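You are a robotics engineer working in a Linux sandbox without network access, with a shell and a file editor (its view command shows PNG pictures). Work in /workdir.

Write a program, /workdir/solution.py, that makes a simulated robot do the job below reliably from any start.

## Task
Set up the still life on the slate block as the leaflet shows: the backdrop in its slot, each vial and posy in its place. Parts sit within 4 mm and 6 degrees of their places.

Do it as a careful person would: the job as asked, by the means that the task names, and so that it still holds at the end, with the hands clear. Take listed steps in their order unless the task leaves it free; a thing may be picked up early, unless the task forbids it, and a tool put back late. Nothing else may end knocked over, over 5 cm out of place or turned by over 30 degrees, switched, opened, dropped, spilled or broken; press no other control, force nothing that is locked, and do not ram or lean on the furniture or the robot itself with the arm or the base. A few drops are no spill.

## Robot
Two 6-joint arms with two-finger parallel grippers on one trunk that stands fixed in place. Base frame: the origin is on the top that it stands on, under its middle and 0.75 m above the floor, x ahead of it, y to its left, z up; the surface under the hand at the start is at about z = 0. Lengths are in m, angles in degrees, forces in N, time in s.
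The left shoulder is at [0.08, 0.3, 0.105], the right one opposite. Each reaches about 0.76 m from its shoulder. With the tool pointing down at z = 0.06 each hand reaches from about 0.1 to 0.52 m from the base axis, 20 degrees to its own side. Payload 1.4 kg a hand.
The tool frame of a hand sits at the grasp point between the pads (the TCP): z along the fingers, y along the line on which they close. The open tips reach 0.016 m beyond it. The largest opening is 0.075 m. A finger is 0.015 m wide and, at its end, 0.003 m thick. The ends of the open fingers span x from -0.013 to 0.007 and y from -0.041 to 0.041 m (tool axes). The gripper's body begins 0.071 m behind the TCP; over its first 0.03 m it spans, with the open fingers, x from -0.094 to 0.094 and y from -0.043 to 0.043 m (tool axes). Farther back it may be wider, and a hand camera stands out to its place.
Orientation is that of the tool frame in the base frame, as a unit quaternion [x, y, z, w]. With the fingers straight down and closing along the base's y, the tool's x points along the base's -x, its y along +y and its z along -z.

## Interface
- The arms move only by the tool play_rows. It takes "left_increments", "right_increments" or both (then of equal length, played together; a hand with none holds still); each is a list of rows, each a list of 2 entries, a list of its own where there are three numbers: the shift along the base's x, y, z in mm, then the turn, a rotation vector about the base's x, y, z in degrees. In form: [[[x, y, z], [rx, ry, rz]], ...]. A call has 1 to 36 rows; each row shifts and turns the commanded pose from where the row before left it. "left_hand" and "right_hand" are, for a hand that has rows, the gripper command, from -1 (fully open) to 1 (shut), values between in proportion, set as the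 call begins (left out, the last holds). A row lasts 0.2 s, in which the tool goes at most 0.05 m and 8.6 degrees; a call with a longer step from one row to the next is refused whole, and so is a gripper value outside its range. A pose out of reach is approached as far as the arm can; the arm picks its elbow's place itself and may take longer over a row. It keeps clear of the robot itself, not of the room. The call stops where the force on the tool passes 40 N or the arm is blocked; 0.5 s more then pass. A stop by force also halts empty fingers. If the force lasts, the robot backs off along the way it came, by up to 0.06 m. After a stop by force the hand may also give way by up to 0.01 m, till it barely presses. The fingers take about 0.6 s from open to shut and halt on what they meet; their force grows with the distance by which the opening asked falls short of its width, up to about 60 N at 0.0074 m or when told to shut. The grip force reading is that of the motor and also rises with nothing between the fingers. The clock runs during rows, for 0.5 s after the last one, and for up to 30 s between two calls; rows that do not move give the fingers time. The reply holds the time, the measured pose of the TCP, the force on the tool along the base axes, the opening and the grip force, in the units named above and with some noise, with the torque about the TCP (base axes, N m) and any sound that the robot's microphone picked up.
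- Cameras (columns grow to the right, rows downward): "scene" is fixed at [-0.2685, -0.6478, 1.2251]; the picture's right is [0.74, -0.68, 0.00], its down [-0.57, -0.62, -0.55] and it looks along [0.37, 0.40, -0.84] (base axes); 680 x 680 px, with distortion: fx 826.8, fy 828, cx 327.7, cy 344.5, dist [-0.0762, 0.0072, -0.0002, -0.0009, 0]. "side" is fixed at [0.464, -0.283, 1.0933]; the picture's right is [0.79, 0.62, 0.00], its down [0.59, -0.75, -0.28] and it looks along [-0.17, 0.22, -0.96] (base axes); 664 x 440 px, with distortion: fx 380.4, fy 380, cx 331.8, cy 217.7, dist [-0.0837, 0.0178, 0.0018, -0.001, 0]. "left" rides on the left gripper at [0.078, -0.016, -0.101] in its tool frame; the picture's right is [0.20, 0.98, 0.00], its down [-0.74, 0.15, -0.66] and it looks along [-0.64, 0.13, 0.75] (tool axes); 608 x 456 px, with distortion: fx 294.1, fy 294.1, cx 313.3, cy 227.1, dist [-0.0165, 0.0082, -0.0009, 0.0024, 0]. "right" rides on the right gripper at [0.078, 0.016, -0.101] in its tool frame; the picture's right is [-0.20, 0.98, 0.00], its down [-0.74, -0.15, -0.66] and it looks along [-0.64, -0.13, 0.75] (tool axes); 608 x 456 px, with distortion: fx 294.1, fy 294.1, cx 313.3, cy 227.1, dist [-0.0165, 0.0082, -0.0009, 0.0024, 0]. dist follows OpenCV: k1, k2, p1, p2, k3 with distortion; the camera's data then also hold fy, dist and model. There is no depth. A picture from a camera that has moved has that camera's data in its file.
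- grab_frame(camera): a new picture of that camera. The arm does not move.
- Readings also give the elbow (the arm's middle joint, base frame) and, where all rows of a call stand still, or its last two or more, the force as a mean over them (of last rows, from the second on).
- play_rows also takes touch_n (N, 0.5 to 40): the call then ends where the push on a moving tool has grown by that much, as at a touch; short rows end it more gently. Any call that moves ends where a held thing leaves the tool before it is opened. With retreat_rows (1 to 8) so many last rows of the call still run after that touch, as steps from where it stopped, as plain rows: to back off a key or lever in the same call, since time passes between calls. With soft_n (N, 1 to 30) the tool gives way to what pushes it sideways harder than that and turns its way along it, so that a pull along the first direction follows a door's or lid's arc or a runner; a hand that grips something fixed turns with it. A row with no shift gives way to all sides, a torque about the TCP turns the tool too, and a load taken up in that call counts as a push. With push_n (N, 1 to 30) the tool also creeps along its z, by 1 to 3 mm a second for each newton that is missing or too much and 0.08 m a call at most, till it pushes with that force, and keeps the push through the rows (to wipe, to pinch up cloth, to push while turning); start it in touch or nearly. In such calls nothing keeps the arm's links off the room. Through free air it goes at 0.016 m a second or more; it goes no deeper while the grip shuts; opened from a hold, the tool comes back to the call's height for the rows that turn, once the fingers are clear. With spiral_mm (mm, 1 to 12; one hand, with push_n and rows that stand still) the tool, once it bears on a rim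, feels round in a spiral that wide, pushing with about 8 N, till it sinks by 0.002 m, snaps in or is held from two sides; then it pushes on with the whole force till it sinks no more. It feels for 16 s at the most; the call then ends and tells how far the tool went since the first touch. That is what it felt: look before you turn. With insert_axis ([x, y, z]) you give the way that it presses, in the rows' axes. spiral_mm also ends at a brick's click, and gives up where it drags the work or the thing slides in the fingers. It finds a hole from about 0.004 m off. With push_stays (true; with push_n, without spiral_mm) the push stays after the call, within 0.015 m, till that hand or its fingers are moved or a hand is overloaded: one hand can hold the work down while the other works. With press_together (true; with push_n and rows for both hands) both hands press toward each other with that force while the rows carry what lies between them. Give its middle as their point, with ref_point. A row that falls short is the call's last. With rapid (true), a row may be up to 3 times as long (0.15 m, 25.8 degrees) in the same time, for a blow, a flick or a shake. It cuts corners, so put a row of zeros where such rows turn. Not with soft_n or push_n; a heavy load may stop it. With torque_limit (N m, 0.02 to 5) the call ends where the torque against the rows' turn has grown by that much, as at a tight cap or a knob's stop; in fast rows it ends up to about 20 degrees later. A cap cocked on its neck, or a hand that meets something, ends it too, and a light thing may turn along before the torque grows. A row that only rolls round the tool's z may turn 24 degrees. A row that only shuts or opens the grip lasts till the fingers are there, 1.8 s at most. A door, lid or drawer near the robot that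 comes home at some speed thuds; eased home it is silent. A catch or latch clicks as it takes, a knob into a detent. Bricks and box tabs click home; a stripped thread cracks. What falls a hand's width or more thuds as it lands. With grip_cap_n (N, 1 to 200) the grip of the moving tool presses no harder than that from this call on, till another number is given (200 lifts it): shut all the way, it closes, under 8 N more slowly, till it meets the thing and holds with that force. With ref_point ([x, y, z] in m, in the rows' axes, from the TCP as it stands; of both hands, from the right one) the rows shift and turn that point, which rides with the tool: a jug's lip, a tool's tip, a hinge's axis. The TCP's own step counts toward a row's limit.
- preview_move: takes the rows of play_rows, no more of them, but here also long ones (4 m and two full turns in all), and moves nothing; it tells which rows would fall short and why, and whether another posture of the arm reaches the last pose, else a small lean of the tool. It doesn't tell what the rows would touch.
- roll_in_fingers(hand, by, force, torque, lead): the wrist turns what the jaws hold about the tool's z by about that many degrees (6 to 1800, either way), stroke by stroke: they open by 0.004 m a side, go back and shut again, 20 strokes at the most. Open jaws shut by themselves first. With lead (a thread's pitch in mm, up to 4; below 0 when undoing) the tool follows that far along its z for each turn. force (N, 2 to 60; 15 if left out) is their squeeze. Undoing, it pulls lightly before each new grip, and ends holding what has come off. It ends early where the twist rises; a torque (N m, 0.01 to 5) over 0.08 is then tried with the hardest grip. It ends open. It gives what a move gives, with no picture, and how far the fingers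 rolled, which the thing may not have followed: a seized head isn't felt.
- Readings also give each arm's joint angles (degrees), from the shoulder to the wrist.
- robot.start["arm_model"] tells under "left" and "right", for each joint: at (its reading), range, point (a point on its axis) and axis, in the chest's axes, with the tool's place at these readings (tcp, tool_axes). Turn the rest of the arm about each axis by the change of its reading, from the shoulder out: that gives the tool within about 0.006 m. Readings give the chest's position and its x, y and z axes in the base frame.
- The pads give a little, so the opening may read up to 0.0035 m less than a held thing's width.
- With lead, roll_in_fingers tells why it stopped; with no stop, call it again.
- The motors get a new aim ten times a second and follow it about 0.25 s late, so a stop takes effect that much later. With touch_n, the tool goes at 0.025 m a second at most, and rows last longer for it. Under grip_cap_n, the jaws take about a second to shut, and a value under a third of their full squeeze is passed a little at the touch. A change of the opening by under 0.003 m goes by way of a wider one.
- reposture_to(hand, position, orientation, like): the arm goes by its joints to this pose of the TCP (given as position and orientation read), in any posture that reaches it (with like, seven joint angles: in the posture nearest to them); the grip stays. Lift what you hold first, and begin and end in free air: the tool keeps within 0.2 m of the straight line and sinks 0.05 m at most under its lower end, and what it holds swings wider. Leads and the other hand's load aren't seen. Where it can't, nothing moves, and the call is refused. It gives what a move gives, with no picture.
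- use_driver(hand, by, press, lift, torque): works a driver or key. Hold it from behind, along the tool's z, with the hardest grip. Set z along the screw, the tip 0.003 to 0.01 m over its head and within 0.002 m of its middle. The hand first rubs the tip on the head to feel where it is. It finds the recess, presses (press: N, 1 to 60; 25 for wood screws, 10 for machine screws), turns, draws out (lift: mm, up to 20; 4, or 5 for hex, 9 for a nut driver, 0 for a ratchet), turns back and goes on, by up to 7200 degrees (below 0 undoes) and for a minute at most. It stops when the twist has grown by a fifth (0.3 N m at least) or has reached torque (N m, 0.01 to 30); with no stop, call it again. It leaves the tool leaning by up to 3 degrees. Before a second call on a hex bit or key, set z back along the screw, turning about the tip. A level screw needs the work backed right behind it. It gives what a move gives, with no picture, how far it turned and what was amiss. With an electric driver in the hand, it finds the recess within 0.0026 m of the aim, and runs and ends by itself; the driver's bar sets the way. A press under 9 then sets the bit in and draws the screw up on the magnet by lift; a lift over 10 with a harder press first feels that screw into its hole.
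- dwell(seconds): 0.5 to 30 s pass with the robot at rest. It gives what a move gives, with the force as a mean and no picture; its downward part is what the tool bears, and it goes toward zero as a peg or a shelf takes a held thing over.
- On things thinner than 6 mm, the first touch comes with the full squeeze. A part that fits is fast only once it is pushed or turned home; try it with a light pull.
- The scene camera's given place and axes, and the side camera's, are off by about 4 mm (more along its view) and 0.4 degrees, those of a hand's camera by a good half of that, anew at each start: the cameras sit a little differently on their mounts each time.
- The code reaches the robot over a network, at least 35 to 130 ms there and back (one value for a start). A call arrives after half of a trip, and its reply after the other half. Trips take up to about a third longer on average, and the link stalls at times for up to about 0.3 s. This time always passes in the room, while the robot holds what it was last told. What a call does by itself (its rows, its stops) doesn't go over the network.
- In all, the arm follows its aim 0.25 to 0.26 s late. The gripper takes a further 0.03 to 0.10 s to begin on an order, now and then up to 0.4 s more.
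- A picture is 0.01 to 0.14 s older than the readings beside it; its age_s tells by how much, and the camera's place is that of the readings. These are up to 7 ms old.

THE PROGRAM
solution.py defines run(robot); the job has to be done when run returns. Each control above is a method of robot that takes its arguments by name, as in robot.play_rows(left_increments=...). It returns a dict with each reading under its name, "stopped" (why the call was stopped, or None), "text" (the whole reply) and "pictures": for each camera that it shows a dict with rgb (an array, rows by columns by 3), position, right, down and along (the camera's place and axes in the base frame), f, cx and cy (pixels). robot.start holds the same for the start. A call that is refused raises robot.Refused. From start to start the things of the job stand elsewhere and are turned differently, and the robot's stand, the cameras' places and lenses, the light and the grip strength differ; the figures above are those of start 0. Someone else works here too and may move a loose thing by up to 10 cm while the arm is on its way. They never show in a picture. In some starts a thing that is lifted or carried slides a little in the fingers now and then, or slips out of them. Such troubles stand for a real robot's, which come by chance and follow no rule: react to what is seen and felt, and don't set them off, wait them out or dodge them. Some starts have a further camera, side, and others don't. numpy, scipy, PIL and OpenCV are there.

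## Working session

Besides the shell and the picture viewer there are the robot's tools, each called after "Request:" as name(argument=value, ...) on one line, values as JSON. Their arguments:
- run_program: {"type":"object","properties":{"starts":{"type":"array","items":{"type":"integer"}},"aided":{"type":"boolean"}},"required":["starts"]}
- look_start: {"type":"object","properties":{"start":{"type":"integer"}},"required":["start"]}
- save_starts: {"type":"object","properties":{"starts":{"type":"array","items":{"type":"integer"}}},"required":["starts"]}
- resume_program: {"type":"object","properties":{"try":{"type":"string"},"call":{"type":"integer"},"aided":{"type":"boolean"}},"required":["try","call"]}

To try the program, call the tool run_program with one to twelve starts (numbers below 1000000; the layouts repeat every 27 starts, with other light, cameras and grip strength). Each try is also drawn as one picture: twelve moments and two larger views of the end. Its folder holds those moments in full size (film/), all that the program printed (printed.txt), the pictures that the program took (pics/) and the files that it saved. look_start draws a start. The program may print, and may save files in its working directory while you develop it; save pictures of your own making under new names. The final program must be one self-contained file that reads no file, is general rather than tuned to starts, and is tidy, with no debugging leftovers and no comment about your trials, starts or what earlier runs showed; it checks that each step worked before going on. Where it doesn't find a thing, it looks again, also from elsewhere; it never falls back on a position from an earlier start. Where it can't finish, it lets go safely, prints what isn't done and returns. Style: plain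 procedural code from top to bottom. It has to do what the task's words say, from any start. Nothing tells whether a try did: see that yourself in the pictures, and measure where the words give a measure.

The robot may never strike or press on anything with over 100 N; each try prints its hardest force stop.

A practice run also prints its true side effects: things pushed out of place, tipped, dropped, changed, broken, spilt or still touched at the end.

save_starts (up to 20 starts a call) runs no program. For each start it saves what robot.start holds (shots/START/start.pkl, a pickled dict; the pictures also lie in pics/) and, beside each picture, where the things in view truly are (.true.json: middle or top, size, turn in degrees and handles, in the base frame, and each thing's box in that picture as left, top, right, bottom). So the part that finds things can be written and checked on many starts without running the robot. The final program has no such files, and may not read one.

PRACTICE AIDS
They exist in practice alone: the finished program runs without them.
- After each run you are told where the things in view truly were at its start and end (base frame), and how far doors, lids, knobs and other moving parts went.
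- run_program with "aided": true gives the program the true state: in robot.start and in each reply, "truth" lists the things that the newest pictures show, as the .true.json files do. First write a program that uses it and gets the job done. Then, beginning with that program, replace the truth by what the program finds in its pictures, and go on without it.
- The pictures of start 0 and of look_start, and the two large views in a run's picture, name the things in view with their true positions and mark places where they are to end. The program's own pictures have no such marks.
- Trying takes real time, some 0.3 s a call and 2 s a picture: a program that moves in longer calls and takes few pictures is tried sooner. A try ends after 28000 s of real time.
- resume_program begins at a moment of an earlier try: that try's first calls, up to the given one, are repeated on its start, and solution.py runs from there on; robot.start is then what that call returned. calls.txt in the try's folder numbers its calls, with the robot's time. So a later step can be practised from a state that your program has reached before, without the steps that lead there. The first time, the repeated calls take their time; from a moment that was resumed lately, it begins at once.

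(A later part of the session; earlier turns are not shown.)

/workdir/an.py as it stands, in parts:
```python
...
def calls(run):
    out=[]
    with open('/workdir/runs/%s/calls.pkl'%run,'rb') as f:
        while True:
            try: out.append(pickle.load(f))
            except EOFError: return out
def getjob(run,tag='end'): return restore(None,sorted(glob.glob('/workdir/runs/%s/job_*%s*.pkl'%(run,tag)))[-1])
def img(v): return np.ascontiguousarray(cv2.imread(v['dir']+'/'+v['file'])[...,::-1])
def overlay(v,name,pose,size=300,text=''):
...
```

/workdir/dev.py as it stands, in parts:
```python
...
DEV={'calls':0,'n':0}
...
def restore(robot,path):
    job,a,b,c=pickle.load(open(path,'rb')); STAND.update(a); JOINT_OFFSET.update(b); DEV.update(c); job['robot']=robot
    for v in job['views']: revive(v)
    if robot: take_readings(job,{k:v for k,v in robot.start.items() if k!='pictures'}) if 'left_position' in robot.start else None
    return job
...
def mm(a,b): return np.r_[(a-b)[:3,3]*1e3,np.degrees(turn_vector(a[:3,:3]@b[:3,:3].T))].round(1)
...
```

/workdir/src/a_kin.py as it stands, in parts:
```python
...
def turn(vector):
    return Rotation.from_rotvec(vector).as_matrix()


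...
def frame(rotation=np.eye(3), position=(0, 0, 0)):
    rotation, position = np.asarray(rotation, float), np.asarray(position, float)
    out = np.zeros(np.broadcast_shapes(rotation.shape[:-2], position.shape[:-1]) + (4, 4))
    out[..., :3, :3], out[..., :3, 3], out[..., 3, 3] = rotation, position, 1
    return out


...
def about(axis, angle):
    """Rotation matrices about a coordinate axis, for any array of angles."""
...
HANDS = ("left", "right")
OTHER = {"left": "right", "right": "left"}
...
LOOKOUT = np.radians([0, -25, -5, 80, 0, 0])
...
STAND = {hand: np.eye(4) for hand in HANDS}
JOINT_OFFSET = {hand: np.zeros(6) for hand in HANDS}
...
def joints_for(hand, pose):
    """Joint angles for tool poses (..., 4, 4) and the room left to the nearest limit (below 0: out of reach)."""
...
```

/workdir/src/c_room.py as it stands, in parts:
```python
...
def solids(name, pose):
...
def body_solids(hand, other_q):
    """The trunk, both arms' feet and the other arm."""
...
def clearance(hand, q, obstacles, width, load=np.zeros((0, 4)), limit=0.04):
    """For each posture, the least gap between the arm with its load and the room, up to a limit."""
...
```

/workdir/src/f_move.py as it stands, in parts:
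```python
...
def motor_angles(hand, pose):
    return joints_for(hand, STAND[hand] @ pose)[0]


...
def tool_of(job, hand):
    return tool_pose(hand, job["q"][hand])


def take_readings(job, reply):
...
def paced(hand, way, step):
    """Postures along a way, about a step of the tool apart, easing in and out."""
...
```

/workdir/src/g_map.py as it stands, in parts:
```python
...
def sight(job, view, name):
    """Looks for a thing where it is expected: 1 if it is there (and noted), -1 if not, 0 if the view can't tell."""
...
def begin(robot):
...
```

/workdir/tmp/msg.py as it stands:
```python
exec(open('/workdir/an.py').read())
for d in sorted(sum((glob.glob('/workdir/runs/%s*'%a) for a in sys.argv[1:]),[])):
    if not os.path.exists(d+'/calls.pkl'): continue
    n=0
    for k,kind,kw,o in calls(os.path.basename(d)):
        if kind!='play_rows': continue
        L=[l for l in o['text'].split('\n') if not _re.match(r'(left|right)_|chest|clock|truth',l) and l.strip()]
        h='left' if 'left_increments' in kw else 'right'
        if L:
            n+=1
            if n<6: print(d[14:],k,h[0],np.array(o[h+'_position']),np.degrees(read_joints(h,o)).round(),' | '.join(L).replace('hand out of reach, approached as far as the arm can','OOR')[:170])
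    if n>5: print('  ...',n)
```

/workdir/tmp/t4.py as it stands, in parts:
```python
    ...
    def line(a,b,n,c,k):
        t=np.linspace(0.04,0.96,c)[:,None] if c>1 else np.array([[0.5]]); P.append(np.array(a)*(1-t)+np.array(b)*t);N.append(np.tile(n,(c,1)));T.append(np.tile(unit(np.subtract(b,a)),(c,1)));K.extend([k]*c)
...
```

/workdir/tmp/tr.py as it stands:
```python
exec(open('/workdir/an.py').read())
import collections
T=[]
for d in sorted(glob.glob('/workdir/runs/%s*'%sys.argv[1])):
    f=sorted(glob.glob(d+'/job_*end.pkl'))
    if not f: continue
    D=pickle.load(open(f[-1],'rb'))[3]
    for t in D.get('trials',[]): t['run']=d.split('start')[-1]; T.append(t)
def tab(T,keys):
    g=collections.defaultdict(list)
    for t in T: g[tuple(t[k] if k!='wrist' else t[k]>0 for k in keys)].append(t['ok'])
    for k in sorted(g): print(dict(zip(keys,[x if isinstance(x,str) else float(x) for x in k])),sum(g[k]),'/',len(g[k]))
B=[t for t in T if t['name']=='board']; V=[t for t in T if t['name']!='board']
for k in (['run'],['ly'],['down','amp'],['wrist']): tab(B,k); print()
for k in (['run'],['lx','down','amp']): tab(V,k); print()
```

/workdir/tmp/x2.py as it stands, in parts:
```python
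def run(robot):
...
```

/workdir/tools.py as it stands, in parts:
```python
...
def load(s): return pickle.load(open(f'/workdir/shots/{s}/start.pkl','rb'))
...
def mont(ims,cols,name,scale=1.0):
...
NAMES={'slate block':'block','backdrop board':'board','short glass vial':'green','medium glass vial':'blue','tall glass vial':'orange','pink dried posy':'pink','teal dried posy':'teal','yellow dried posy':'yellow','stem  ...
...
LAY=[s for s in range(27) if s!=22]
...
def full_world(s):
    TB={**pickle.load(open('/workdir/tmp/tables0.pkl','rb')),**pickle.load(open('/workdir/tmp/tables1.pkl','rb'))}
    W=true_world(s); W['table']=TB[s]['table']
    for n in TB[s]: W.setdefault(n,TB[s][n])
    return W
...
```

View /workdir/runs/013_start2/film.png

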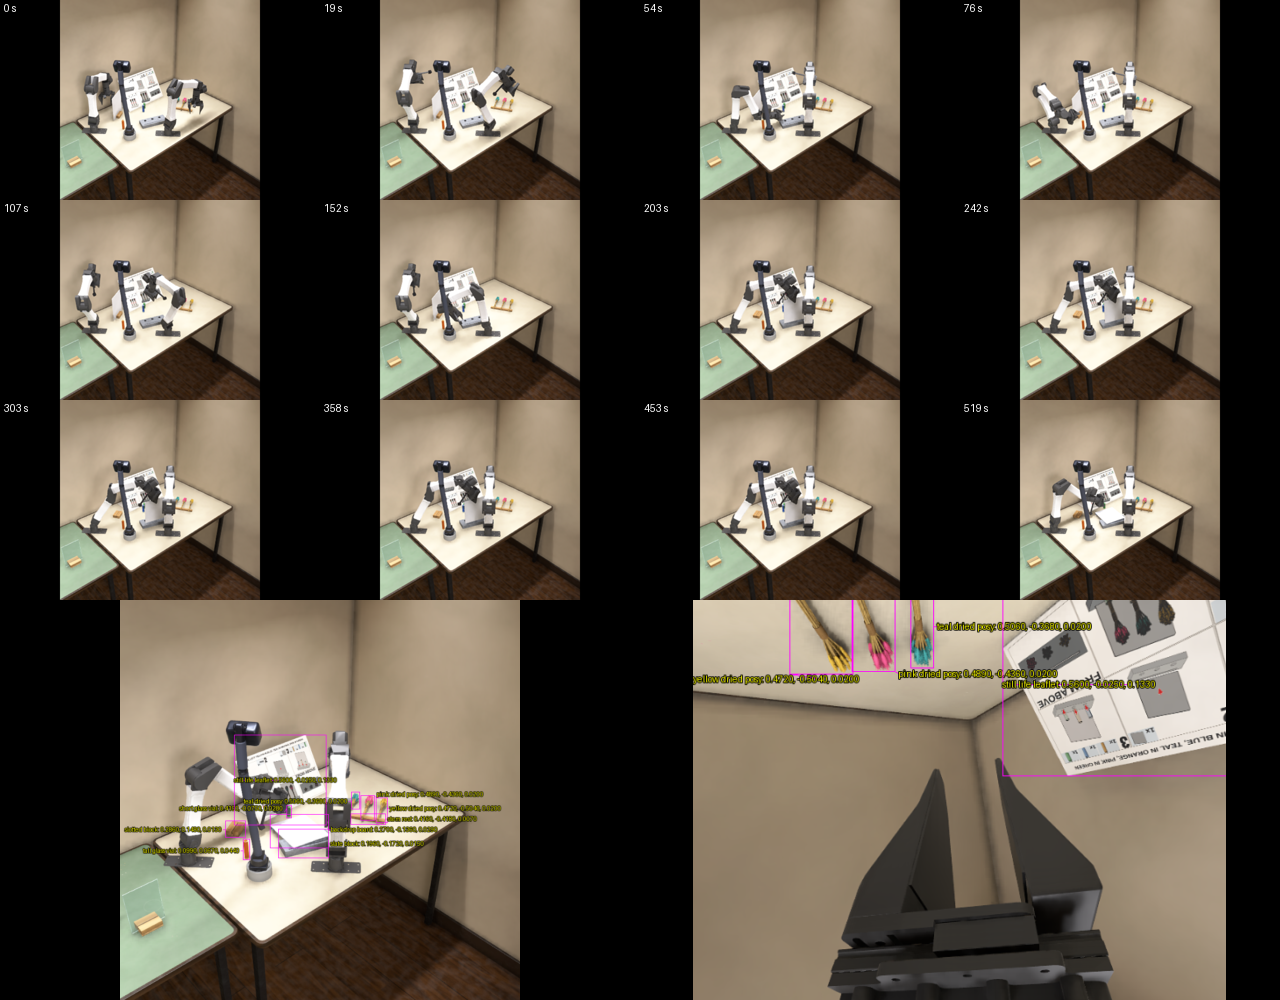

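```bash
cd /workdir && sed -i "s/r'(left|right)_|chest|clock|truth'/r'(left|right)(_| joints allow)|chest|clock|truth'/; s/n<6/n<4/; s/n>5/n>3/" tmp/msg.py && python tmp/msg.py 012 013 | head -40
```

```text
012_start3 48 r [ 0.1 -0.1  0.2] [116. -26.  28.  74. -57.  48.] stops so far: 1 | stopped in row 25 (right hand): the arm was blocked; the commanded pose is now the measured one
012_start5 1 l [0.26 0.26 0.31] [-12. -26.  -5.  80.   1.  -0.] the left forearm leant on something, up to 8 N
013_start0 257 r [ 0.25 -0.13  0.75] [ 56.   3. -74.  32.  -8. -63.] the left forearm leant on something, up to 5 N
013_start10 221 l [ 0.04 -0.09  0.39] [-99. -28.  31. -16.   8.  23.] left OOR: row 6 (row 6: the arm would meet the other arm; short by 0.014 m and 2.0 degrees)
013_start10 257 l [-0.1  -0.16  0.63] [-101.   16.  -30.  -38.  -24.   -4.] left OOR: row 9 (row 9: the arm would meet the robot's body; short by 0.038 m and 7.0 degrees)
013_start10 258 l [-0.03 -0.11  0.57] [-122.    2.   -8.  -50.   55.   -0.] left OOR: row 11 (row 11: the arm would meet the robot's body; short by 0.008 m and 6.0 degrees) | the left wrist leant on something, up to 12 N
  ... 8
```

```bash
cd /workdir && cat > tmp/q.py <<'E'
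exec(open('/workdir/an.py').read())
def path(run,n):
    job,a,b,c=pickle.load(open(sorted(glob.glob('/workdir/runs/%s/job_*.pkl'%run))[0],'rb')); STAND.update(a); JOINT_OFFSET.update(b); C=calls(run)
    st=load(int(run.split('start')[1])); take_readings(job,st); aim=dict(job['read'])
    for k,kind,kw,o in C:
        if kind!='play_rows': continue
        h='left' if 'left_increments' in kw else 'right'; Q=[]
        for d,r in kw[h+'_increments']:
            aim[h]=frame(turn(np.radians(r))@aim[h][:3,:3],aim[h][:3,3]+np.array(d)/1000); Q.append(motor_angles(h,aim[h]))
        if k==n:
            print(run,k,h,'other',np.degrees(job['q'][OTHER[h]]).round())
            obs=[('body%d'%i,s) for i,s in enumerate(body_solids(h,job['q'][OTHER[h]]))]+[(nm,s) for nm,P in job['world'].items() for s in solids(nm,P)]
            for i,q in enumerate(Q):
                g=[(round(clearance(h,q+JOINT_OFFSET[h],[s],.03,limit=.1)[0]*1000),nm) for nm,s in obs]
                if i%2 or i==len(Q)-1: print('  ',i+1,np.degrees(q).round(),sorted(g)[:2])
            return
        take_readings(job,o)
        if o['stopped']: aim[h]=job['read'][h]
path('012_start3',48); path('012_start5',1); path('013_start0',257); path('013_start10',221)
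E
python tmp/q.py
```

```text
012_start3 48 right other [  1. -35.   8.  70.  -0.   0.]
   2 [ 53. -44.  73. -20. -52.  93.] [(49, 'body5'), (88, 'blue')]
   4 [ 60. -42.  69. -10. -53.  88.] [(65, 'orange'), (67, 'blue')]
   6 [ 66. -40.  64.  -0. -54.  83.] [(51, 'blue'), (55, 'orange')]
   8 [ 73. -38.  59.   9. -54.  79.] [(50, 'blue'), (65, 'orange')]
   10 [ 79. -36.  54.  19. -55.  74.] [(48, 'body0'), (64, 'blue')]
   12 [ 85. -34.  50.  29. -55.  70.] [(43, 'body0'), (58, 'body1')]
   14 [ 92. -33.  45.  38. -56.  65.] [(57, 'body0'), (70, 'body1')]
   16 [ 98. -31.  40.  48. -56.  61.] [(67, 'body1'), (71, 'body4')]
   18 [104. -29.  36.  57. -57.  56.] [(50, 'body1'), (67, 'body5')]
   20 [110. -27.  31.  67. -57.  52.] [(39, 'body1'), (49, 'body5')]
   22 [115. -26.  28.  74. -58.  48.] [(37, 'body1'), (45, 'block')]
   24 [116. -25.  27.  76. -58.  47.] [(37, 'body1'), (43, 'block')]
   25 [116. -26.  28.  75. -57.  48.] [(40, 'body1'), (43, 'block')]
012_start5 1 left other [-44.   5.  10.  77.  -1. -42.]
   2 [-12.   4.   4.  82.  -1. -11.] [(-6, 'table'), (31, 'leaflet')]
   4 [-12.  -1.  -3.  86.  -1. -11.] [(8, 'table'), (48, 'leaflet')]
   6 [-12.  -6.  -8.  87.  -1. -11.] [(26, 'table'), (75, 'block')]
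   8 [-12. -10. -14.  87.  -1. -11.] [(45, 'table'), (80, 'block')]
   10 [-12. -17. -12.  84.   0.  -7.] [(56, 'table'), (82, 'block')]
   12 [-12. -25.  -5.  80.   0.  -0.] [(58, 'table'), (72, 'table')]
   14 [-12. -26.  -4.  79.   0.   0.] [(53, 'table'), (74, 'block')]
   15 [-12. -25.  -5.  80.  -0.   0.] [(57, 'table'), (74, 'table')]
013_start0 257 right other [-28.  19.  14.  19. -55.  93.]
   2 [70. 12. 18. -5.  1.  3.] [(37, 'body8'), (44, 'orange')]
   4 [71.  4. 19. -2.  5.  7.] [(29, 'body8'), (45, 'body7')]
   6 [72. -4. 21. -0.  9. 12.] [(42, 'body7'), (45, 'body8')]
   8 [ 73. -12.  22.   2.  13.  16.] [(58, 'body7'), (77, 'body8')]
   10 [ 73. -19.  22.   4.  17.  21.] [(69, 'body1'), (86, 'body7')]
   12 [ 71. -16.  11.   7.  13.  12.] [(64, 'body8'), (72, 'body7')]
   14 [ 70. -14.   2.  10.  11.   4.] [(67, 'body8'), (91, 'body7')]
   16 [ 68. -11.  -8.  13.   8.  -3.] [(99, 'body8'), (100, 'block')]
   18 [ 67.  -9. -18.  16.   6. -11.] [(100, 'block'), (100, 'blue')]
   20 [ 65.  -7. -27.  18.   3. -18.] [(100, 'block'), (100, 'blue')]
   22 [ 64.  -5. -37.  21.   1. -26.] [(100, 'block'), (100, 'blue')]
   24 [ 62.  -3. -47.  24.  -1. -34.] [(100, 'block'), (100, 'blue')]
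   26 [ 61.  -1. -57.  27.  -4. -42.] [(100, 'block'), (100, 'blue')]
   28 [ 59.   2. -67.  30.  -6. -50.] [(79, 'block'), (79, 'blue')]
   30 [ 58.   3. -75.  32.  -9. -58.] [(51, 'block'), (51, 'blue')]
   32 [ 55.   2. -73.  33.  -7. -63.] [(56, 'block'), (56, 'blue')]
013_start10 221 left other [63. 24. 10. -4.  2. -1.]
   2 [-98. -27.  16. -17.  -1.  17.] [(40, 'body2'), (59, 'table')]
   4 [-99. -27.  24. -16.   5.  21.] [(60, 'table'), (62, 'body1')]
   6 [-100.  -27.   33.  -15.   11.   25.] [(45, 'body1'), (48, 'body8')]
   8 [-97. -23.  39. -18.  18.  26.] [(28, 'body7'), (33, 'body8')]
   10 [-95. -18.  43. -19.  27.  25.] [(29, 'body8'), (45, 'body1')]
   12 [-93. -13.  48. -20.  36.  25.] [(33, 'body8'), (38, 'body1')]
   14 [-90.  -8.  52. -21.  44.  24.] [(34, 'body1'), (47, 'body8')]
   16 [-89.  -3.  56. -22.  51.  24.] [(33, 'body1'), (36, 'block')]
   18 [-88.  -3.  57. -22.  52.  24.] [(32, 'block'), (32, 'blue')]
   19 [-89.  -3.  56. -21.  52.  25.] [(33, 'body1'), (38, 'block')]
```

```bash
cd /workdir && cat > tmp/ov.py <<'E'
# overlays of the last views before an insertion: python tmp/ov.py RUN:name ...
exec(open('/workdir/an.py').read())
ims=[]
for a in sys.argv[1:]:
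    run,name=a.split(':'); job=restore(None,sorted(glob.glob('/workdir/runs/%s/job_*_%s.pkl'%(run,name)))[0])
    for v in job['views'][-3:]:
        f=[f for n,w,f in job['log'] if n==name and w is v]
        ims.append(overlay(v,name,f[0]['pose'] if f else job['world'][name],400,'%s %s %s'%(a[4:],v['name'],'%d/%d'%(f[0]['hits'],f[0]['visible']) if f else '-')))
mont(ims,3,'ov.png')
E
python tmp/ov.py 013_start0:pink 013_start4:pink 013_start0:green; python - <<'E'
exec(open('/workdir/an.py').read())
C={k:(kw,o) for k,kind,kw,o in calls('013_start10')}
P=lambda o:frame(Rotation.from_quat(o['left_orientation']).as_matrix(),o['left_position'])
A=P(C[266][1])
for k in (267,268,269):
    for d,r in C[k][0]['left_increments']: A=frame(turn(np.radians(r))@A[:3,:3],A[:3,3]+np.array(d)/1000)
    print(k,mm(P(C[k][1]),A))
print([l for l in C[266][1]['text'].split('\n') if 'reach' in l], list(C[266][1].keys()))
E
```

```text
267 [-2.9 -8.8 -0.6  0.5 -0.9 -1. ]
268 [-1.5 -4.   0.2 -0.2  0.4 -1. ]
269 [-3.9 -4.4  0.4 -0.3  0.4 -1.3]
["left hand out of reach, approached as far as the arm can: row 1 (row 1: the arm would meet the robot's body; short by 0.029 m and 8.0 degrees)"] ['stopped', 'text', 'clock', 'left_position', 'left_orientation', 'left_contact_force', 'left_ft_torque', 'left_width', 'left_grasp_force', 'left_joint angles', 'left_elbow', 'left hand out of reach, approached as far as the arm can', 'right_position', 'right_orientation', 'right_contact_force', 'right_ft_torque', 'right_width', 'right_grasp_force', 'right_joint angles', 'right_elbow', "left joints allow a turn about the tool's z of", 'chest position', 'chest axes', 'truth']
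```

View /workdir/tmp/ov.png

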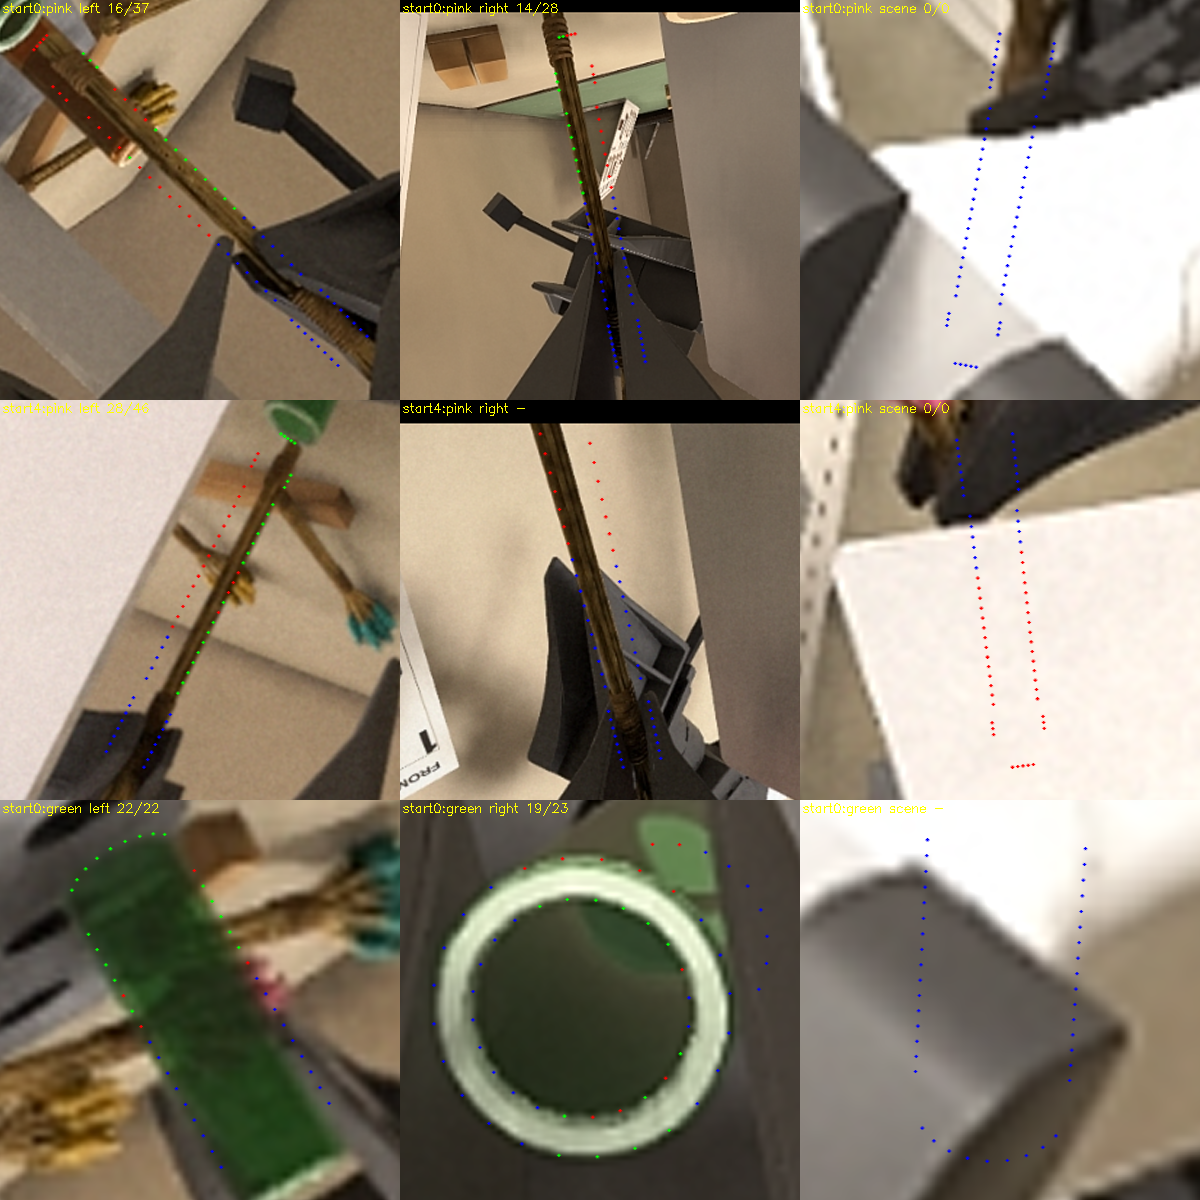

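```bash
cd /workdir && cat > tmp/q.py <<'E'
exec(open('/workdir/an.py').read())
ims=[]
for run,name,c in (('013_start0','pink',294),('013_start0','teal',322),('013_start0','teal',330),('013_start4','pink',300),('013_start9','yellow',317),('013_start9','yellow',325)):
    job=getjob(run); h='right'
    v=min((v for v in DEV['views'] if v['name']==h),key=lambda v:abs(v['call']-c))
    f=[f for n,w,f in job['log'] if n==name and w is v]
    ims.append(overlay(v,name,f[0]['pose'] if f else job['world'][name],450,'%s %s %d %s'%(run[4:],name,v['call'],'%d/%d'%(f[0]['hits'],f[0]['visible']) if f else '-')))
mont(ims,3,'ov.png')
E
python tmp/q.py
```

```text
(no output)
```

View /workdir/tmp/ov.png

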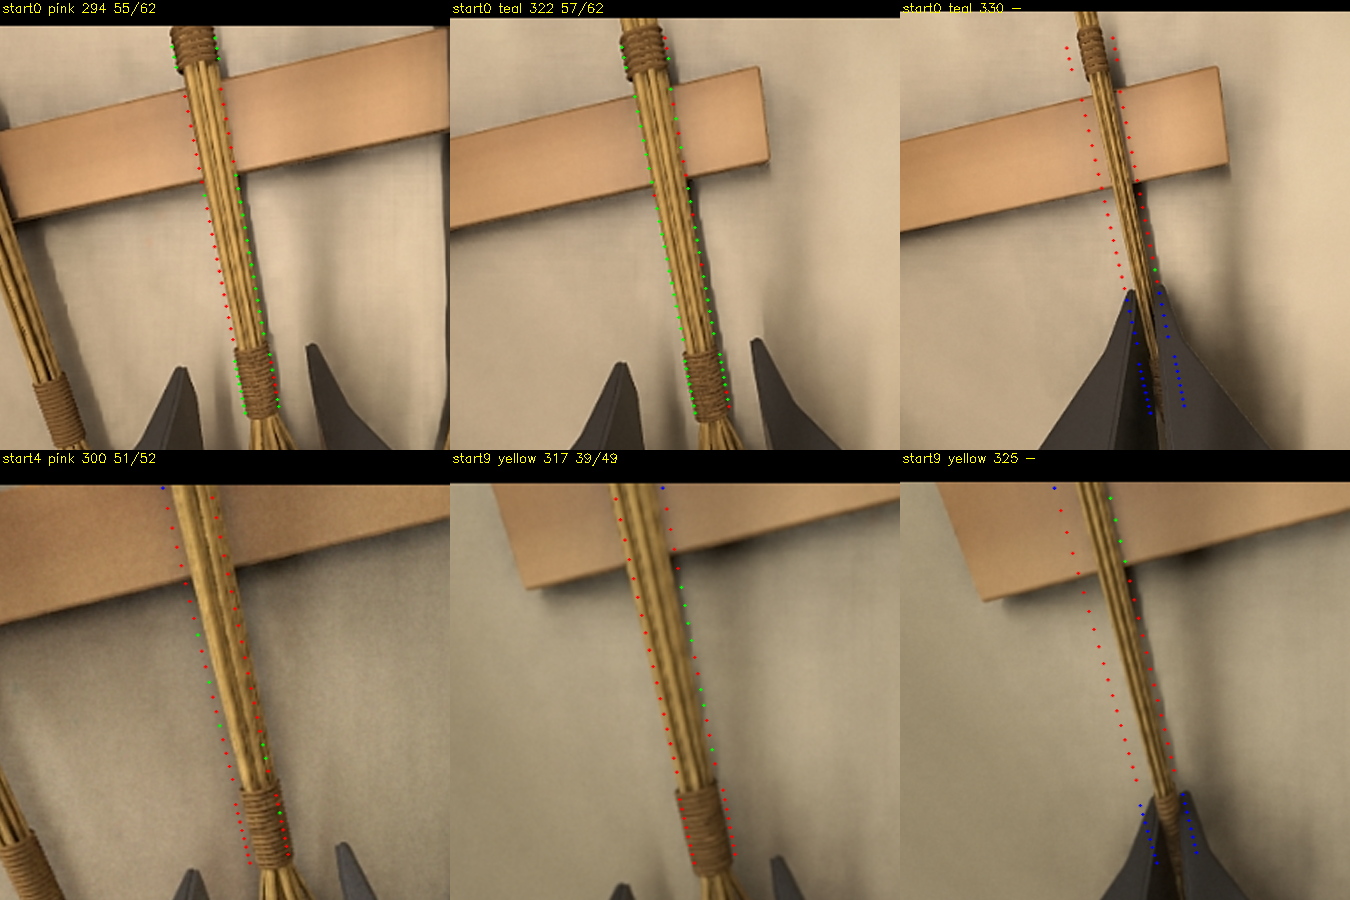

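```bash
cd /workdir
python - <<'E'
exec(open('/workdir/an.py').read())
for run in ('013_start0','013_start4'):
    last=None
    for k,kind,kw,o in calls(run):
        T={NAMES.get(t['name']):t for t in o.get('truth') or []}
        if k>290 and 'pink' in T:
            s=str({a:b for a,b in T['pink'].items() if a in('centre','yaw','tilt')})+str(T.get('green',{}).get('centre'))+str(T.get('green',{}).get('tilt'))
            if s!=last: print(k,s,o.get('right_width'))
            last=s
    print(T.get('pink'),T.get('teal'))
E
```

```text
291 {'centre': [0.274, -0.474, 0.02], 'yaw': -84.0, 'tilt': 90}[0.418, -0.176, 0.036]0 0.0338
298 {'centre': [0.274, -0.474, 0.02], 'yaw': 128.0, 'tilt': 90}[0.418, -0.176, 0.036]0 0.0065
299 {'centre': [0.274, -0.475, 0.048], 'yaw': 127.0, 'tilt': 90}[0.418, -0.176, 0.036]0 0.0065
300 {'centre': [0.274, -0.475, 0.049], 'yaw': 127.0, 'tilt': 90}[0.418, -0.176, 0.036]0 0.0065
301 {'centre': [0.443, -0.561, 0.189], 'yaw': -2.0, 'tilt': 34}[0.418, -0.176, 0.036]0 0.0065
302 {'centre': [0.418, -0.177, 0.18], 'yaw': 85.0, 'tilt': 1}[0.418, -0.176, 0.036]0 0.0065
303 {'centre': [0.42, -0.176, 0.177], 'yaw': 85.0, 'tilt': 1}[0.418, -0.176, 0.036]0 0.0065
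307 {'centre': [0.421, -0.17, 0.175], 'yaw': 85.0, 'tilt': 3}[0.418, -0.176, 0.036]0 0.0065
308 {'centre': [0.419, -0.171, 0.174], 'yaw': 85.0, 'tilt': 3}[0.418, -0.176, 0.036]0 0.0065
309 {'centre': [0.419, -0.174, 0.158], 'yaw': 86.0, 'tilt': 1}[0.418, -0.176, 0.036]0 0.0065
310 {'centre': [0.419, -0.176, 0.132], 'yaw': 85.0, 'tilt': 1}[0.418, -0.176, 0.036]0 0.0065
311 {'centre': [0.419, -0.176, 0.132], 'yaw': 86.0, 'tilt': 1}[0.418, -0.176, 0.036]0 None
312 {'centre': [0.418, -0.177, 0.118], 'yaw': 85.0, 'tilt': 0}[0.418, -0.176, 0.036]0 0.0144
313 {'centre': [0.419, -0.177, 0.118], 'yaw': 85.0, 'tilt': 0}[0.418, -0.176, 0.036]0 0.0243
{'name': 'pink dried posy', 'centre': [0.419, -0.177, 0.118], 'size': [0.04, 0.04, 0.21], 'yaw': 85.0, 'tilt': 0, 'foot_top_z': [0.013, 0.223]} {'name': 'teal dried posy', 'centre': [0.344, -0.467, 0.02], 'size': [0.04, 0.04, 0.21], 'yaw': 140.0, 'tilt': 90, 'foot_top_z': [0.0, 0.041]}
291 {'centre': [0.472, -0.301, 0.02], 'yaw': -32.0, 'tilt': 90}[0.371, -0.042, 0.036]0 0.018
304 {'centre': [0.471, -0.301, 0.021], 'yaw': 50.0, 'tilt': 90}[0.371, -0.042, 0.036]0 0.0084
305 {'centre': [0.471, -0.301, 0.049], 'yaw': 62.0, 'tilt': 90}[0.371, -0.042, 0.036]0 0.0084
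306 {'centre': [0.471, -0.301, 0.049], 'yaw': 66.0, 'tilt': 90}[0.371, -0.042, 0.036]0 0.0084
307 {'centre': [0.374, -0.039, 0.175], 'yaw': 86.0, 'tilt': 2}[0.371, -0.042, 0.036]0 0.0084
308 {'centre': [0.37, -0.039, 0.175], 'yaw': 86.0, 'tilt': 1}[0.371, -0.042, 0.036]0 0.0084
312 {'centre': [0.372, -0.039, 0.177], 'yaw': 86.0, 'tilt': 3}[0.371, -0.042, 0.036]0 0.0084
313 {'centre': [0.37, -0.039, 0.174], 'yaw': 86.0, 'tilt': 3}[0.371, -0.042, 0.036]0 0.0084
314 {'centre': [0.369, -0.035, 0.157], 'yaw': 86.0, 'tilt': 5}[0.371, -0.041, 0.036]0 0.0084
315 {'centre': [0.37, -0.034, 0.119], 'yaw': 85.0, 'tilt': 5}[0.371, -0.041, 0.036]2 0.0084
317 {'centre': [0.37, -0.039, 0.118], 'yaw': 85.0, 'tilt': 2}[0.371, -0.042, 0.036]0 0.0201
318 {'centre': [0.37, -0.039, 0.118], 'yaw': 84.0, 'tilt': 2}[0.371, -0.042, 0.036]0 0.024
319 {'centre': [0.369, -0.039, 0.118], 'yaw': 84.0, 'tilt': 3}[0.371, -0.042, 0.036]0 0.024
{'name': 'pink dried posy', 'centre': [0.369, -0.039, 0.118], 'size': [0.04, 0.04, 0.21], 'yaw': 84.0, 'tilt': 3, 'foot_top_z': [0.012, 0.224]} {'name': 'teal dried posy', 'centre': [0.509, -0.241, 0.021], 'size': [0.04, 0.04, 0.21], 'yaw': -142.0, 'tilt': 90, 'foot_top_z': [0.0, 0.041]}
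```

```bash
cd /workdir; grep -A14 'PLAN pink' runs/013_start4/dev.txt | cut -c1-200; cat > tmp/q.py <<'E'
exec(open('/workdir/an.py').read())
ims=[]
for run,cs in (('013_start4',(309,310,319,320)),('013_start0',(304,305,315,316))):
    job=getjob(run)
    for c in cs:
        v=min((v for v in DEV['views'] if v['name'] in HANDS),key=lambda v:abs(v['call']-c)); im=img(v); cv2.putText(im,'%s %s %d'%(run,v['name'],v['call']),(2,14),0,.5,(255,255,0),1); ims.append(im)
mont([ims[i] for i in (0,1,3,4,5,6)],3,'ov.png',.8)
E
python tmp/q.py
```

```text
[296 798s cpu55] PLAN pink 0.011 right (-6,104,82) None
[300 813s cpu56] pink verdict 1 change [-0.  -0.1 -0.   0.   0.  -0. ] away miss [-0.5  1.2  2.1  0.2 -0.4  0.4]
[301 815s cpu56]   glide miss [ 0.8 -0.2  1.2  0.1 -0.1 -0.1]
[302 818s cpu56]   settle miss [-0.1 -0.5 -1.8  0.   0.   0.1]
[304 821s cpu56]   width 0.0084 9.8 miss [-0.1  0.2 -1.6  0.   0.   0.2]
[311 838s cpu57]   measured [{'pink': 1, 'block': 0}, {'pink': 0, 'block': 0}, {'pink': 0, 'block': 1}] in tool [ 2.7   0.15 -5.06  0.05 -5.19 -0.4 ] sd [2.86 0.89 4.07 0.68 2.47 0.61]
[311 838s cpu57] saved pink MB 263
[313 844s cpu57]   hover [ 0.9 -0.2  0.2 -0.2  0.  -0.2] heading [ -4.5  -0.  -12. ]
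[314 850s cpu57]   offer 8 [  1.6   1.4 -10.   -0.   -0.4   0.5]
[315 855s cpu57]   deep [ 1.7 -0.7  4.7 -0.6 -0.4  0.5]
[323 860s cpu59] saved afterpink MB 263
[323 860s cpu61] PLAN teal 0.013 right (-6,102,100) [0.08 0.14 0.01]
[327 874s cpu62] teal verdict 1 change [-0.  -0.  -0.  -0.  -0.  -0.1] away miss [-1.1 -2.4  0.9 -0.1 -0.   0.4]
[328 877s cpu62]   glide miss [ 0.1  1.2  2.7  0.  -0.3  0.2]
[329 880s cpu62]   settle miss [ 0.9 -0.2 -0.2 -0.   0.2  0.1]
```

View /workdir/tmp/ov.png

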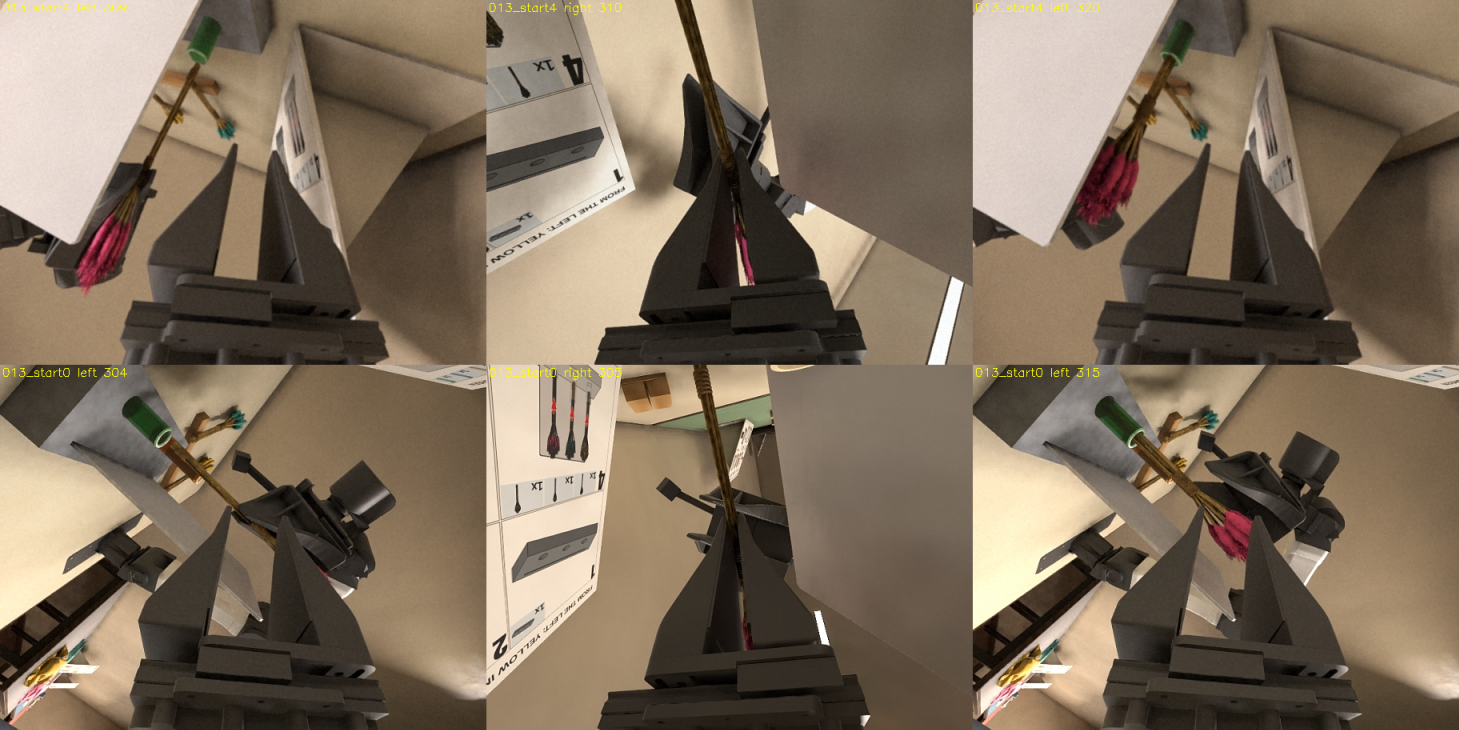

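```bash
cd /workdir && for s in 10 13 9; do grep 'T board' runs/013_start$s/dev.txt | cut -d' ' -f6- | tr -s ' '; echo; done; for s in 4 6 9 11 13 14; do grep -E 'T (blue|green|orange) 0' runs/013_start$s/dev.txt | cut -d' ' -f5- | tr -s ' ' | sed "s/^/$s /"; done
```

```text
1 1 -1 4 7 2.0 2.4 [0.3 0.4] [-5. -2. 4.9] [-5.6 -0.9 -1.4] [-12.9 0. -11.2] [ 0.8 -1.3 -9.7] [ -1.6 0.5 -18.3]
1 1 1 4 7 1.0 0.6 [-0.9 -1.3] [-6.2 -0.8 4. ] [-8.7 0.3 -5.9] [-8.7 0.3 -5.9] [-3.2 1.4 -8.9] [ -0.9 -0.8 -13.2]
1 1 1 4 7 2.0 2.4 [-1.2 1.5] [-6. 1.5 5.7] [-6.7 1.8 -1.4] [-14.6 0.2 -9. ] [ -2.1 1.4 -11.2] [ -3. -1.3 -18.2]
1 -1 -1 4 2 2.0 2.4 [0.7 1. ] [-3.8 -1.4 5. ] [-4.3 -2.7 -0.6] [-2.3 -0.2 -7.7] [ 2. 1. -8.6] [ -1.1 -1.2 -14.3]
0 -1 -1 4 2 1.0 0.6 [0.2 1.8] [-5.5 -2.5 3.2] [-4.7 -2.4 -0.2] [-5.4 -1.6 -0.5] [-2.7 0.8 -0.7] [-4.6 0.7 -0.9]
1 1 -1 4 7 2.0 1.2 [ 0.7 -0.5] [-3.1 -0.5 6.5] [-5.6 -2.1 -1.9] [-12.3 0.1 -11.1] [ 0.5 -1. -9.1] [ -1.2 1.8 -18.4]
1 1 -1 4 7 1.0 0.6 [-1.1 -1. ] [-6.9 1.4 6.1] [-5. -0.5 -1.7] [-11. -0.1 -10.2] [ 0.9 -1.6 -8.8] [ -2.6 0.1 -18.9]
0 -1 -1 4 2 1.0 1.2 [0. 0.] [-4.2 -1.5 1.9] [-4.2 -1.9 -0.3] [-6.2 1.3 -0.6] [-3.1 3. -0.8] [-5.6 1.7 -0.8]
0 -1 1 4 2 2.0 2.4 [-0. 0.] [-4.7 -0.4 5.2] [-4.7 2. -0.6] [-5.1 -7.4 -0.9] [-1.2 -8. -1. ] [-3.7 -6.6 -0.8]
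0 1 -1 4 7 1.0 0.6 [-0. -0.] [-3.7 -1.9 5.5] [-3.6 -2.7 -0.6] [-2.6 -0.8 -1.3] [ 8.4 -5.5 -0.4] [ 9.9 -1. 4.3]
0 -1 -1 4 2 2.0 1.2 [0. 0.] [-4.1 0.2 3.3] [-4.1 -1.6 -0.7] [-4.7 -1.4 -1. ] [-1.1 2.5 -0.7] [-3.5 1.7 -1.1]
1 1 1 4 2 2.0 2.4 [0. 0.] [-4.1 1. 6.5] [-13. -0.3 -8.7] [-13. -0.3 -8.7] [ -1. 1.3 -10.9] [ -0.6 -0.8 -17.9]

1 -1 1 4 7 2.0 2.4 [-0.7 0.9] [-4. -0.1 4.5] [-1. 0.4 -0.9] [ 0.2 3.2 -6.9] [ 0.1 1. -10.6] [ 0.5 1.2 -11.5]
0 -1 1 4 7 1.0 1.2 [-0.4 0.2] [-3.4 0.3 5.1] [-4.5 0.6 -1.1] [-4.8 1.4 -1.3] [-7.2 -0.1 -1.9] [-5.1 -0.5 -2.6]
0 1 -1 4 2 2.0 2.4 [-0.1 -0.4] [-6. 1.1 3.4] [-6.1 0.1 -0.1] [-3. 2.7 -0.2] [ 5.2 -3.1 -0.8] [ 5.9 -3.2 -0.8]
1 -1 1 4 7 2.0 1.2 [-0.6 0.5] [-3.7 0.6 4.1] [-1.2 1.1 -2.4] [-2.2 3. -8.3] [-2.4 0.9 -9. ] [ -2.2 1.3 -11.4]
0 -1 1 4 2 1.0 0.6 [-1.6 -2.1] [-2.1 -3.5 3.7] [-0.8 -3.4 -1.9] [-0.6 -2.5 -1.6] [-1.1 -3.5 -2.1] [-1.3 -3.3 -2.9]
1 -1 1 4 2 1.0 0.6 [0.4 1.2] [-3.9 -0.7 4. ] [-4.1 2.2 -0.3] [-2.7 2.3 -4.5] [-3. 1.5 -8.3] [ -3. 1.4 -10.3]
0 1 1 4 7 2.0 1.2 [ 1.5 -0.5] [-2.9 -1.1 5.9] [-3.5 -1.4 0. ] [-3.8 0.6 -0.5] [ 9.1 -2.9 2.2] [19.2 0.3 7. ]
1 1 -1 4 2 2.0 1.2 [-0. 0.] [-4.8 -0.1 5.3] [-5.4 -0.7 0. ] [-5.4 2.2 -0.1] [ 3.6 -1.7 -1.2] [ 2.7 -2.8 -9.4]

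0 -1 -1 4 2 1.0 1.2 [-0.2 0.7] [-5.3 0.3 7.2] [-5.1 -3.7 -0.3] [-7.1 11.7 -0. ] [-9.3 4.9 -0.4] [-12.1 3.7 -0.2]
1 -1 1 4 7 2.0 2.4 [0.4 0.7] [-6.2 -1.8 6. ] [-3.1 0.4 -3.1] [-1.3 1.1 -6.9] [ 1.3 -1.9 -10.2] [ -0.3 -0.3 -10.1]
1 1 1 4 7 2.0 1.2 [-0.3 -0.1] [-3.9 -2.3 5.5] [-7.1 2.1 -0.4] [-6. 3.4 -0.7] [ 2. 1.2 -7.4] [ 2.7 -3.7 -8.8]
1 1 1 4 7 2.0 1.2 [-0.5 -1.7] [-4.3 -1.5 5.7] [-7.9 -3.8 -0.6] [-6.2 -3.7 -0.4] [ 1.5 -11.8 -4.2] [ 1.8 -16.3 -9.1]
1 -1 -1 4 7 2.0 2.4 [-0.3 -0.8] [-3.9 1.6 5.2] [-4.6 0.2 -3.3] [ 0.8 1.5 -7.3] [ 0.6 1.5 -9.1] [ -0.5 -1.3 -11.2]
1 1 -1 4 7 2.0 2.4 [0.2 0.4] [-4.3 -0.6 5.2] [-6.4 -3.7 1. ] [-12.8 0.8 -10.1] [ 1.7 -1.7 -5.8] [ 1. 2.4 -10.9]
0 1 1 4 2 2.0 2.4 [-0. -0.4] [-5.9 -0.5 4.1] [-6.2 2.9 0.1] [-4.8 -6.7 -0.3] [ 5.1 0.2 -0.1] [10.8 -8.6 7.4]
0 -1 -1 4 7 1.0 0.6 [ 0. -0.] [-3.9 -0.6 3.9] [-3.3 0.4 -0.7] [-3.7 0.8 -4.8] [-8.8 -1.6 -0.5] [-10.7 -1.7 0. ]
1 -1 -1 4 2 1.0 0.6 [0. 0.] [-3.8 -0.8 6. ] [-6.1 0. -1. ] [-2.6 1.7 -4.6] [ 0.1 1.4 -10.9] [ -1.1 -0.8 -12.8]

4 blue 0 0 0 12 0 3.0 1.5 [ 0.7 -0.4] [-1. 1.7 4.3] [-0.4 1.8 -2.6] [ 1.6 1.9 -2.8] [-6.7 4.5 -2.2]
4 blue 0 0 0 0 0 1.5 0.75 [ 0.2 -0. ] [ 0.6 -1. 5.2] [ 0.6 -1.4 -0.1] [ 0.9 -0.6 -2. ] [ 1.2 -1.2 -3.9]
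6 green 0 0 0 12 0 3.0 3.0 [ 1.5 -0.2] [-1.4 1.4 5.7] [-4.6 2.9 -2.6] [ 1.4 0.1 -6.4] [-0.4 1.1 -6.5]
6 orange 0 0 0 12 0 3.0 3.0 [1. 1.4] [-1.1 2.7 5. ] [-3.9 1.6 -3.9] [12.8 -4.3 -0.6] [ 6.9 -2.2 -1.5]
6 orange 0 0 0 6 0 1.5 1.5 [-0.2 1.1] [-0.1 1.4 5.8] [ 0.3 2.4 -1.5] [ 2.3 -1.9 -1.8] [-0.2 -4. -2.3]
6 orange 0 0 0 12 0 1.5 0.75 [-0.2 -1.5] [-2.1 -0.7 4.6] [-1.9 -2.3 -0.2] [-0.5 -1.6 -3.9] [ 1.5 -3.3 -2. ]
9 blue 0 0 0 6 0 3.0 3.0 [1.2 1.1] [0.6 0.5 5.1] [ 2.4 -0.1 -1.1] [ 3. 3.7 -2.2] [ 1.2 2.7 -1.6]
9 orange 0 0 0 0 0 1.5 0.75 [-2.1 0.1] [-2. -1.7 1. ] [-3. -2.2 -0.4] [-1.4 -2.7 -0.3] [-1. -1.1 -1.6]
9 green 0 0 0 0 0 3.0 1.5 [-0.7 0.9] [-1.2 -0.4 4.7] [-1. 0.6 -1.6] [-0.9 -0.3 -1.6] [-1.7 -1.5 -1.7]
11 green 0 0 0 12 0 3.0 3.0 [0.9 1.2] [-3.3 1.7 4.7] [-4.3 0.9 -2.1] [ 2. 0.3 -3.7] [ 0.4 -0.7 -6.3]
11 green 0 0 0 0 0 1.5 0.75 [-1. 0.7] [-1. 1.5 5.6] [ 0.2 2.6 -0.3] [-1.5 2.1 -0.4] [-4.8 2.1 -0.9]
13 blue 0 0 0 0 0 3.0 1.5 [0.6 0.1] [0.7 1.8 6.2] [0.9 1.6 4.6] [2.8 2.3 5.1] [1.9 2.8 4.9]
13 orange 0 0 0 0 0 1.5 1.5 [ 0.1 -0.2] [-1.4 -0.7 2.7] [-0. -0.2 -0.5] [ 3.5 -6.3 -0.5] [ 1.3 -5.8 -0.6]
14 blue 0 0 0 0 0 1.5 0.75 [-0.7 0.4] [ 1.2 -1. 1.9] [ 0.5 -1. -1.1] [ 1. 0.3 -5.3] [ 0.3 -0.5 -6.9]
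14 orange 0 0 0 12 0 1.5 1.5 [-0.7 0.5] [-0.2 -1.9 3. ] [-0.4 -1.4 -1.6] [ 0.1 0.1 -1.8] [-2.8 0.6 -2. ]
14 orange 0 0 0 6 0 1.5 1.5 [ 0.2 -0.1] [-0.8 0.8 3.7] [ 0.3 1.3 -0.1] [ 2.8 -0.8 -2. ] [ 2.6 -4.1 -1.2]
14 orange 0 0 0 12 0 3.0 1.5 [-0.8 -0.5] [-1.9 1. 5.3] [-0.7 2.4 -2. ] [ 0.8 0.9 -2.7] [-0.7 -2.6 -1.8]
14 orange 0 0 0 12 0 1.5 0.75 [-0. 0.] [-1.7 -0.8 5.7] [-1.2 0.9 -0.2] [-0.4 -0.4 -1.8] [-3.5 -3. -2.1]
14 green 0 0 0 0 0 1.5 0.75 [ 0.3 -1.1] [1.5 0.9 5.2] [ 1.9 1.5 -1.9] [ 2. 1.2 -1.8] [ 1.7 -0.6 -2.5]
```

```bash
cd /workdir && python - <<'E'
import glob,collections
c=collections.Counter(); bad=[]
for f in glob.glob('runs/013*/sight.txt'):
    if 'start2' in f: continue
    for l in open(f):
        k,v,n,r,h,vis=l.split()
        if int(k)<64: continue
        cam=v.split('_')[1][:-4]; cam='hand' if cam in('left','right') else cam; kind='vial' if n in('blue','green','orange') else 'posy' if n in('pink','teal','yellow') else n
        c[kind,cam,int(r)]+=1
        if r=='-1': bad.append('%s:%s:%s:%s/%s'%(f.split('start')[1][:-10],v[2:-4],n,h,vis))
for kind in('block','board','vial','posy'): print(kind,[(cam,[c[kind,cam,r] for r in(1,0,-1)]) for cam in('hand','scene','side')])
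print(bad)
E
cat > tmp/q.py <<'E'
exec(open('/workdir/an.py').read())
from tools import full_world,LAY
class R: Refused=KeyError
for s in LAY:
    r=R(); r.start=load(s); job=begin(r); job['world']=full_world(s); line='%2d'%s
    for hand in HANDS:
      for pull in (0,.02):
        way,start=[job['q'][hand]],tool_of(job,hand); out=about(2,way[0][0])[:,0]
        leans=turn(np.outer(np.arange(0,1.2,.02),about(2,way[0][0])@[0,-1,0]))@start[:3,:3]
        for z in np.arange(start[2,3]+.02,.32,.02):
            q,room=joints_for(hand,frame(leans,np.r_[start[:2,3],z]-out*pull))
            if room.max()>.02: way.append(q[np.argmax(room>.02)])
        Q=np.vstack([way[0],paced(hand,way+[np.r_[way[-1][0],LOOKOUT[1:]]],.01)])
        g=min((round(clearance(hand,Q[2:],solids(n,P),.075).min()*1000),round(clearance(hand,Q[0],solids(n,P),.075).min()*1000),n) for n,P in job['world'].items())
        line+=' | %s %d(%d) %s'%(hand[0],*g) if g[0]<30 else ' | -'
    if line.count('| -')<4: print(line)
E
python tmp/q.py
```

```text
block [('hand', [86, 37, 0]), ('scene', [18, 26, 0]), ('side', [6, 2, 0])]
board [('hand', [23, 14, 0]), ('scene', [14, 1, 0]), ('side', [4, 0, 0])]
vial [('hand', [102, 26, 0]), ('scene', [21, 16, 0]), ('side', [11, 0, 0])]
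posy [('hand', [102, 48, 0]), ('scene', [24, 7, 0]), ('side', [21, 1, 0])]
[]
 1 | l 29(26) leaflet | - | - | -
 2 | l 11(11) table | l 16(11) table | - | -
 3 | l 4(-2) board | l 5(-2) board | - | -
 4 | l 9(7) table | l 12(7) table | - | -
 5 | l 14(7) leaflet | l 15(7) leaflet | - | -
 7 | l 25(40) table | l 25(40) table | - | -
 9 | l 12(12) board | l 11(12) board | - | -
10 | l 10(10) board | l 11(10) board | - | -
11 | l 17(17) board | l 22(17) board | - | -
12 | l 19(12) leaflet | l 23(12) leaflet | - | -
13 | l 14(15) board | l -1(15) board | - | -
15 | l 10(3) board | l 15(3) board | - | -
16 | l 5(6) board | l -12(6) board | - | -
17 | l 11(4) leaflet | l 12(4) leaflet | - | -
20 | l 13(5) leaflet | l 16(5) leaflet | - | -
21 | l 10(10) table | l 14(10) table | - | -
```

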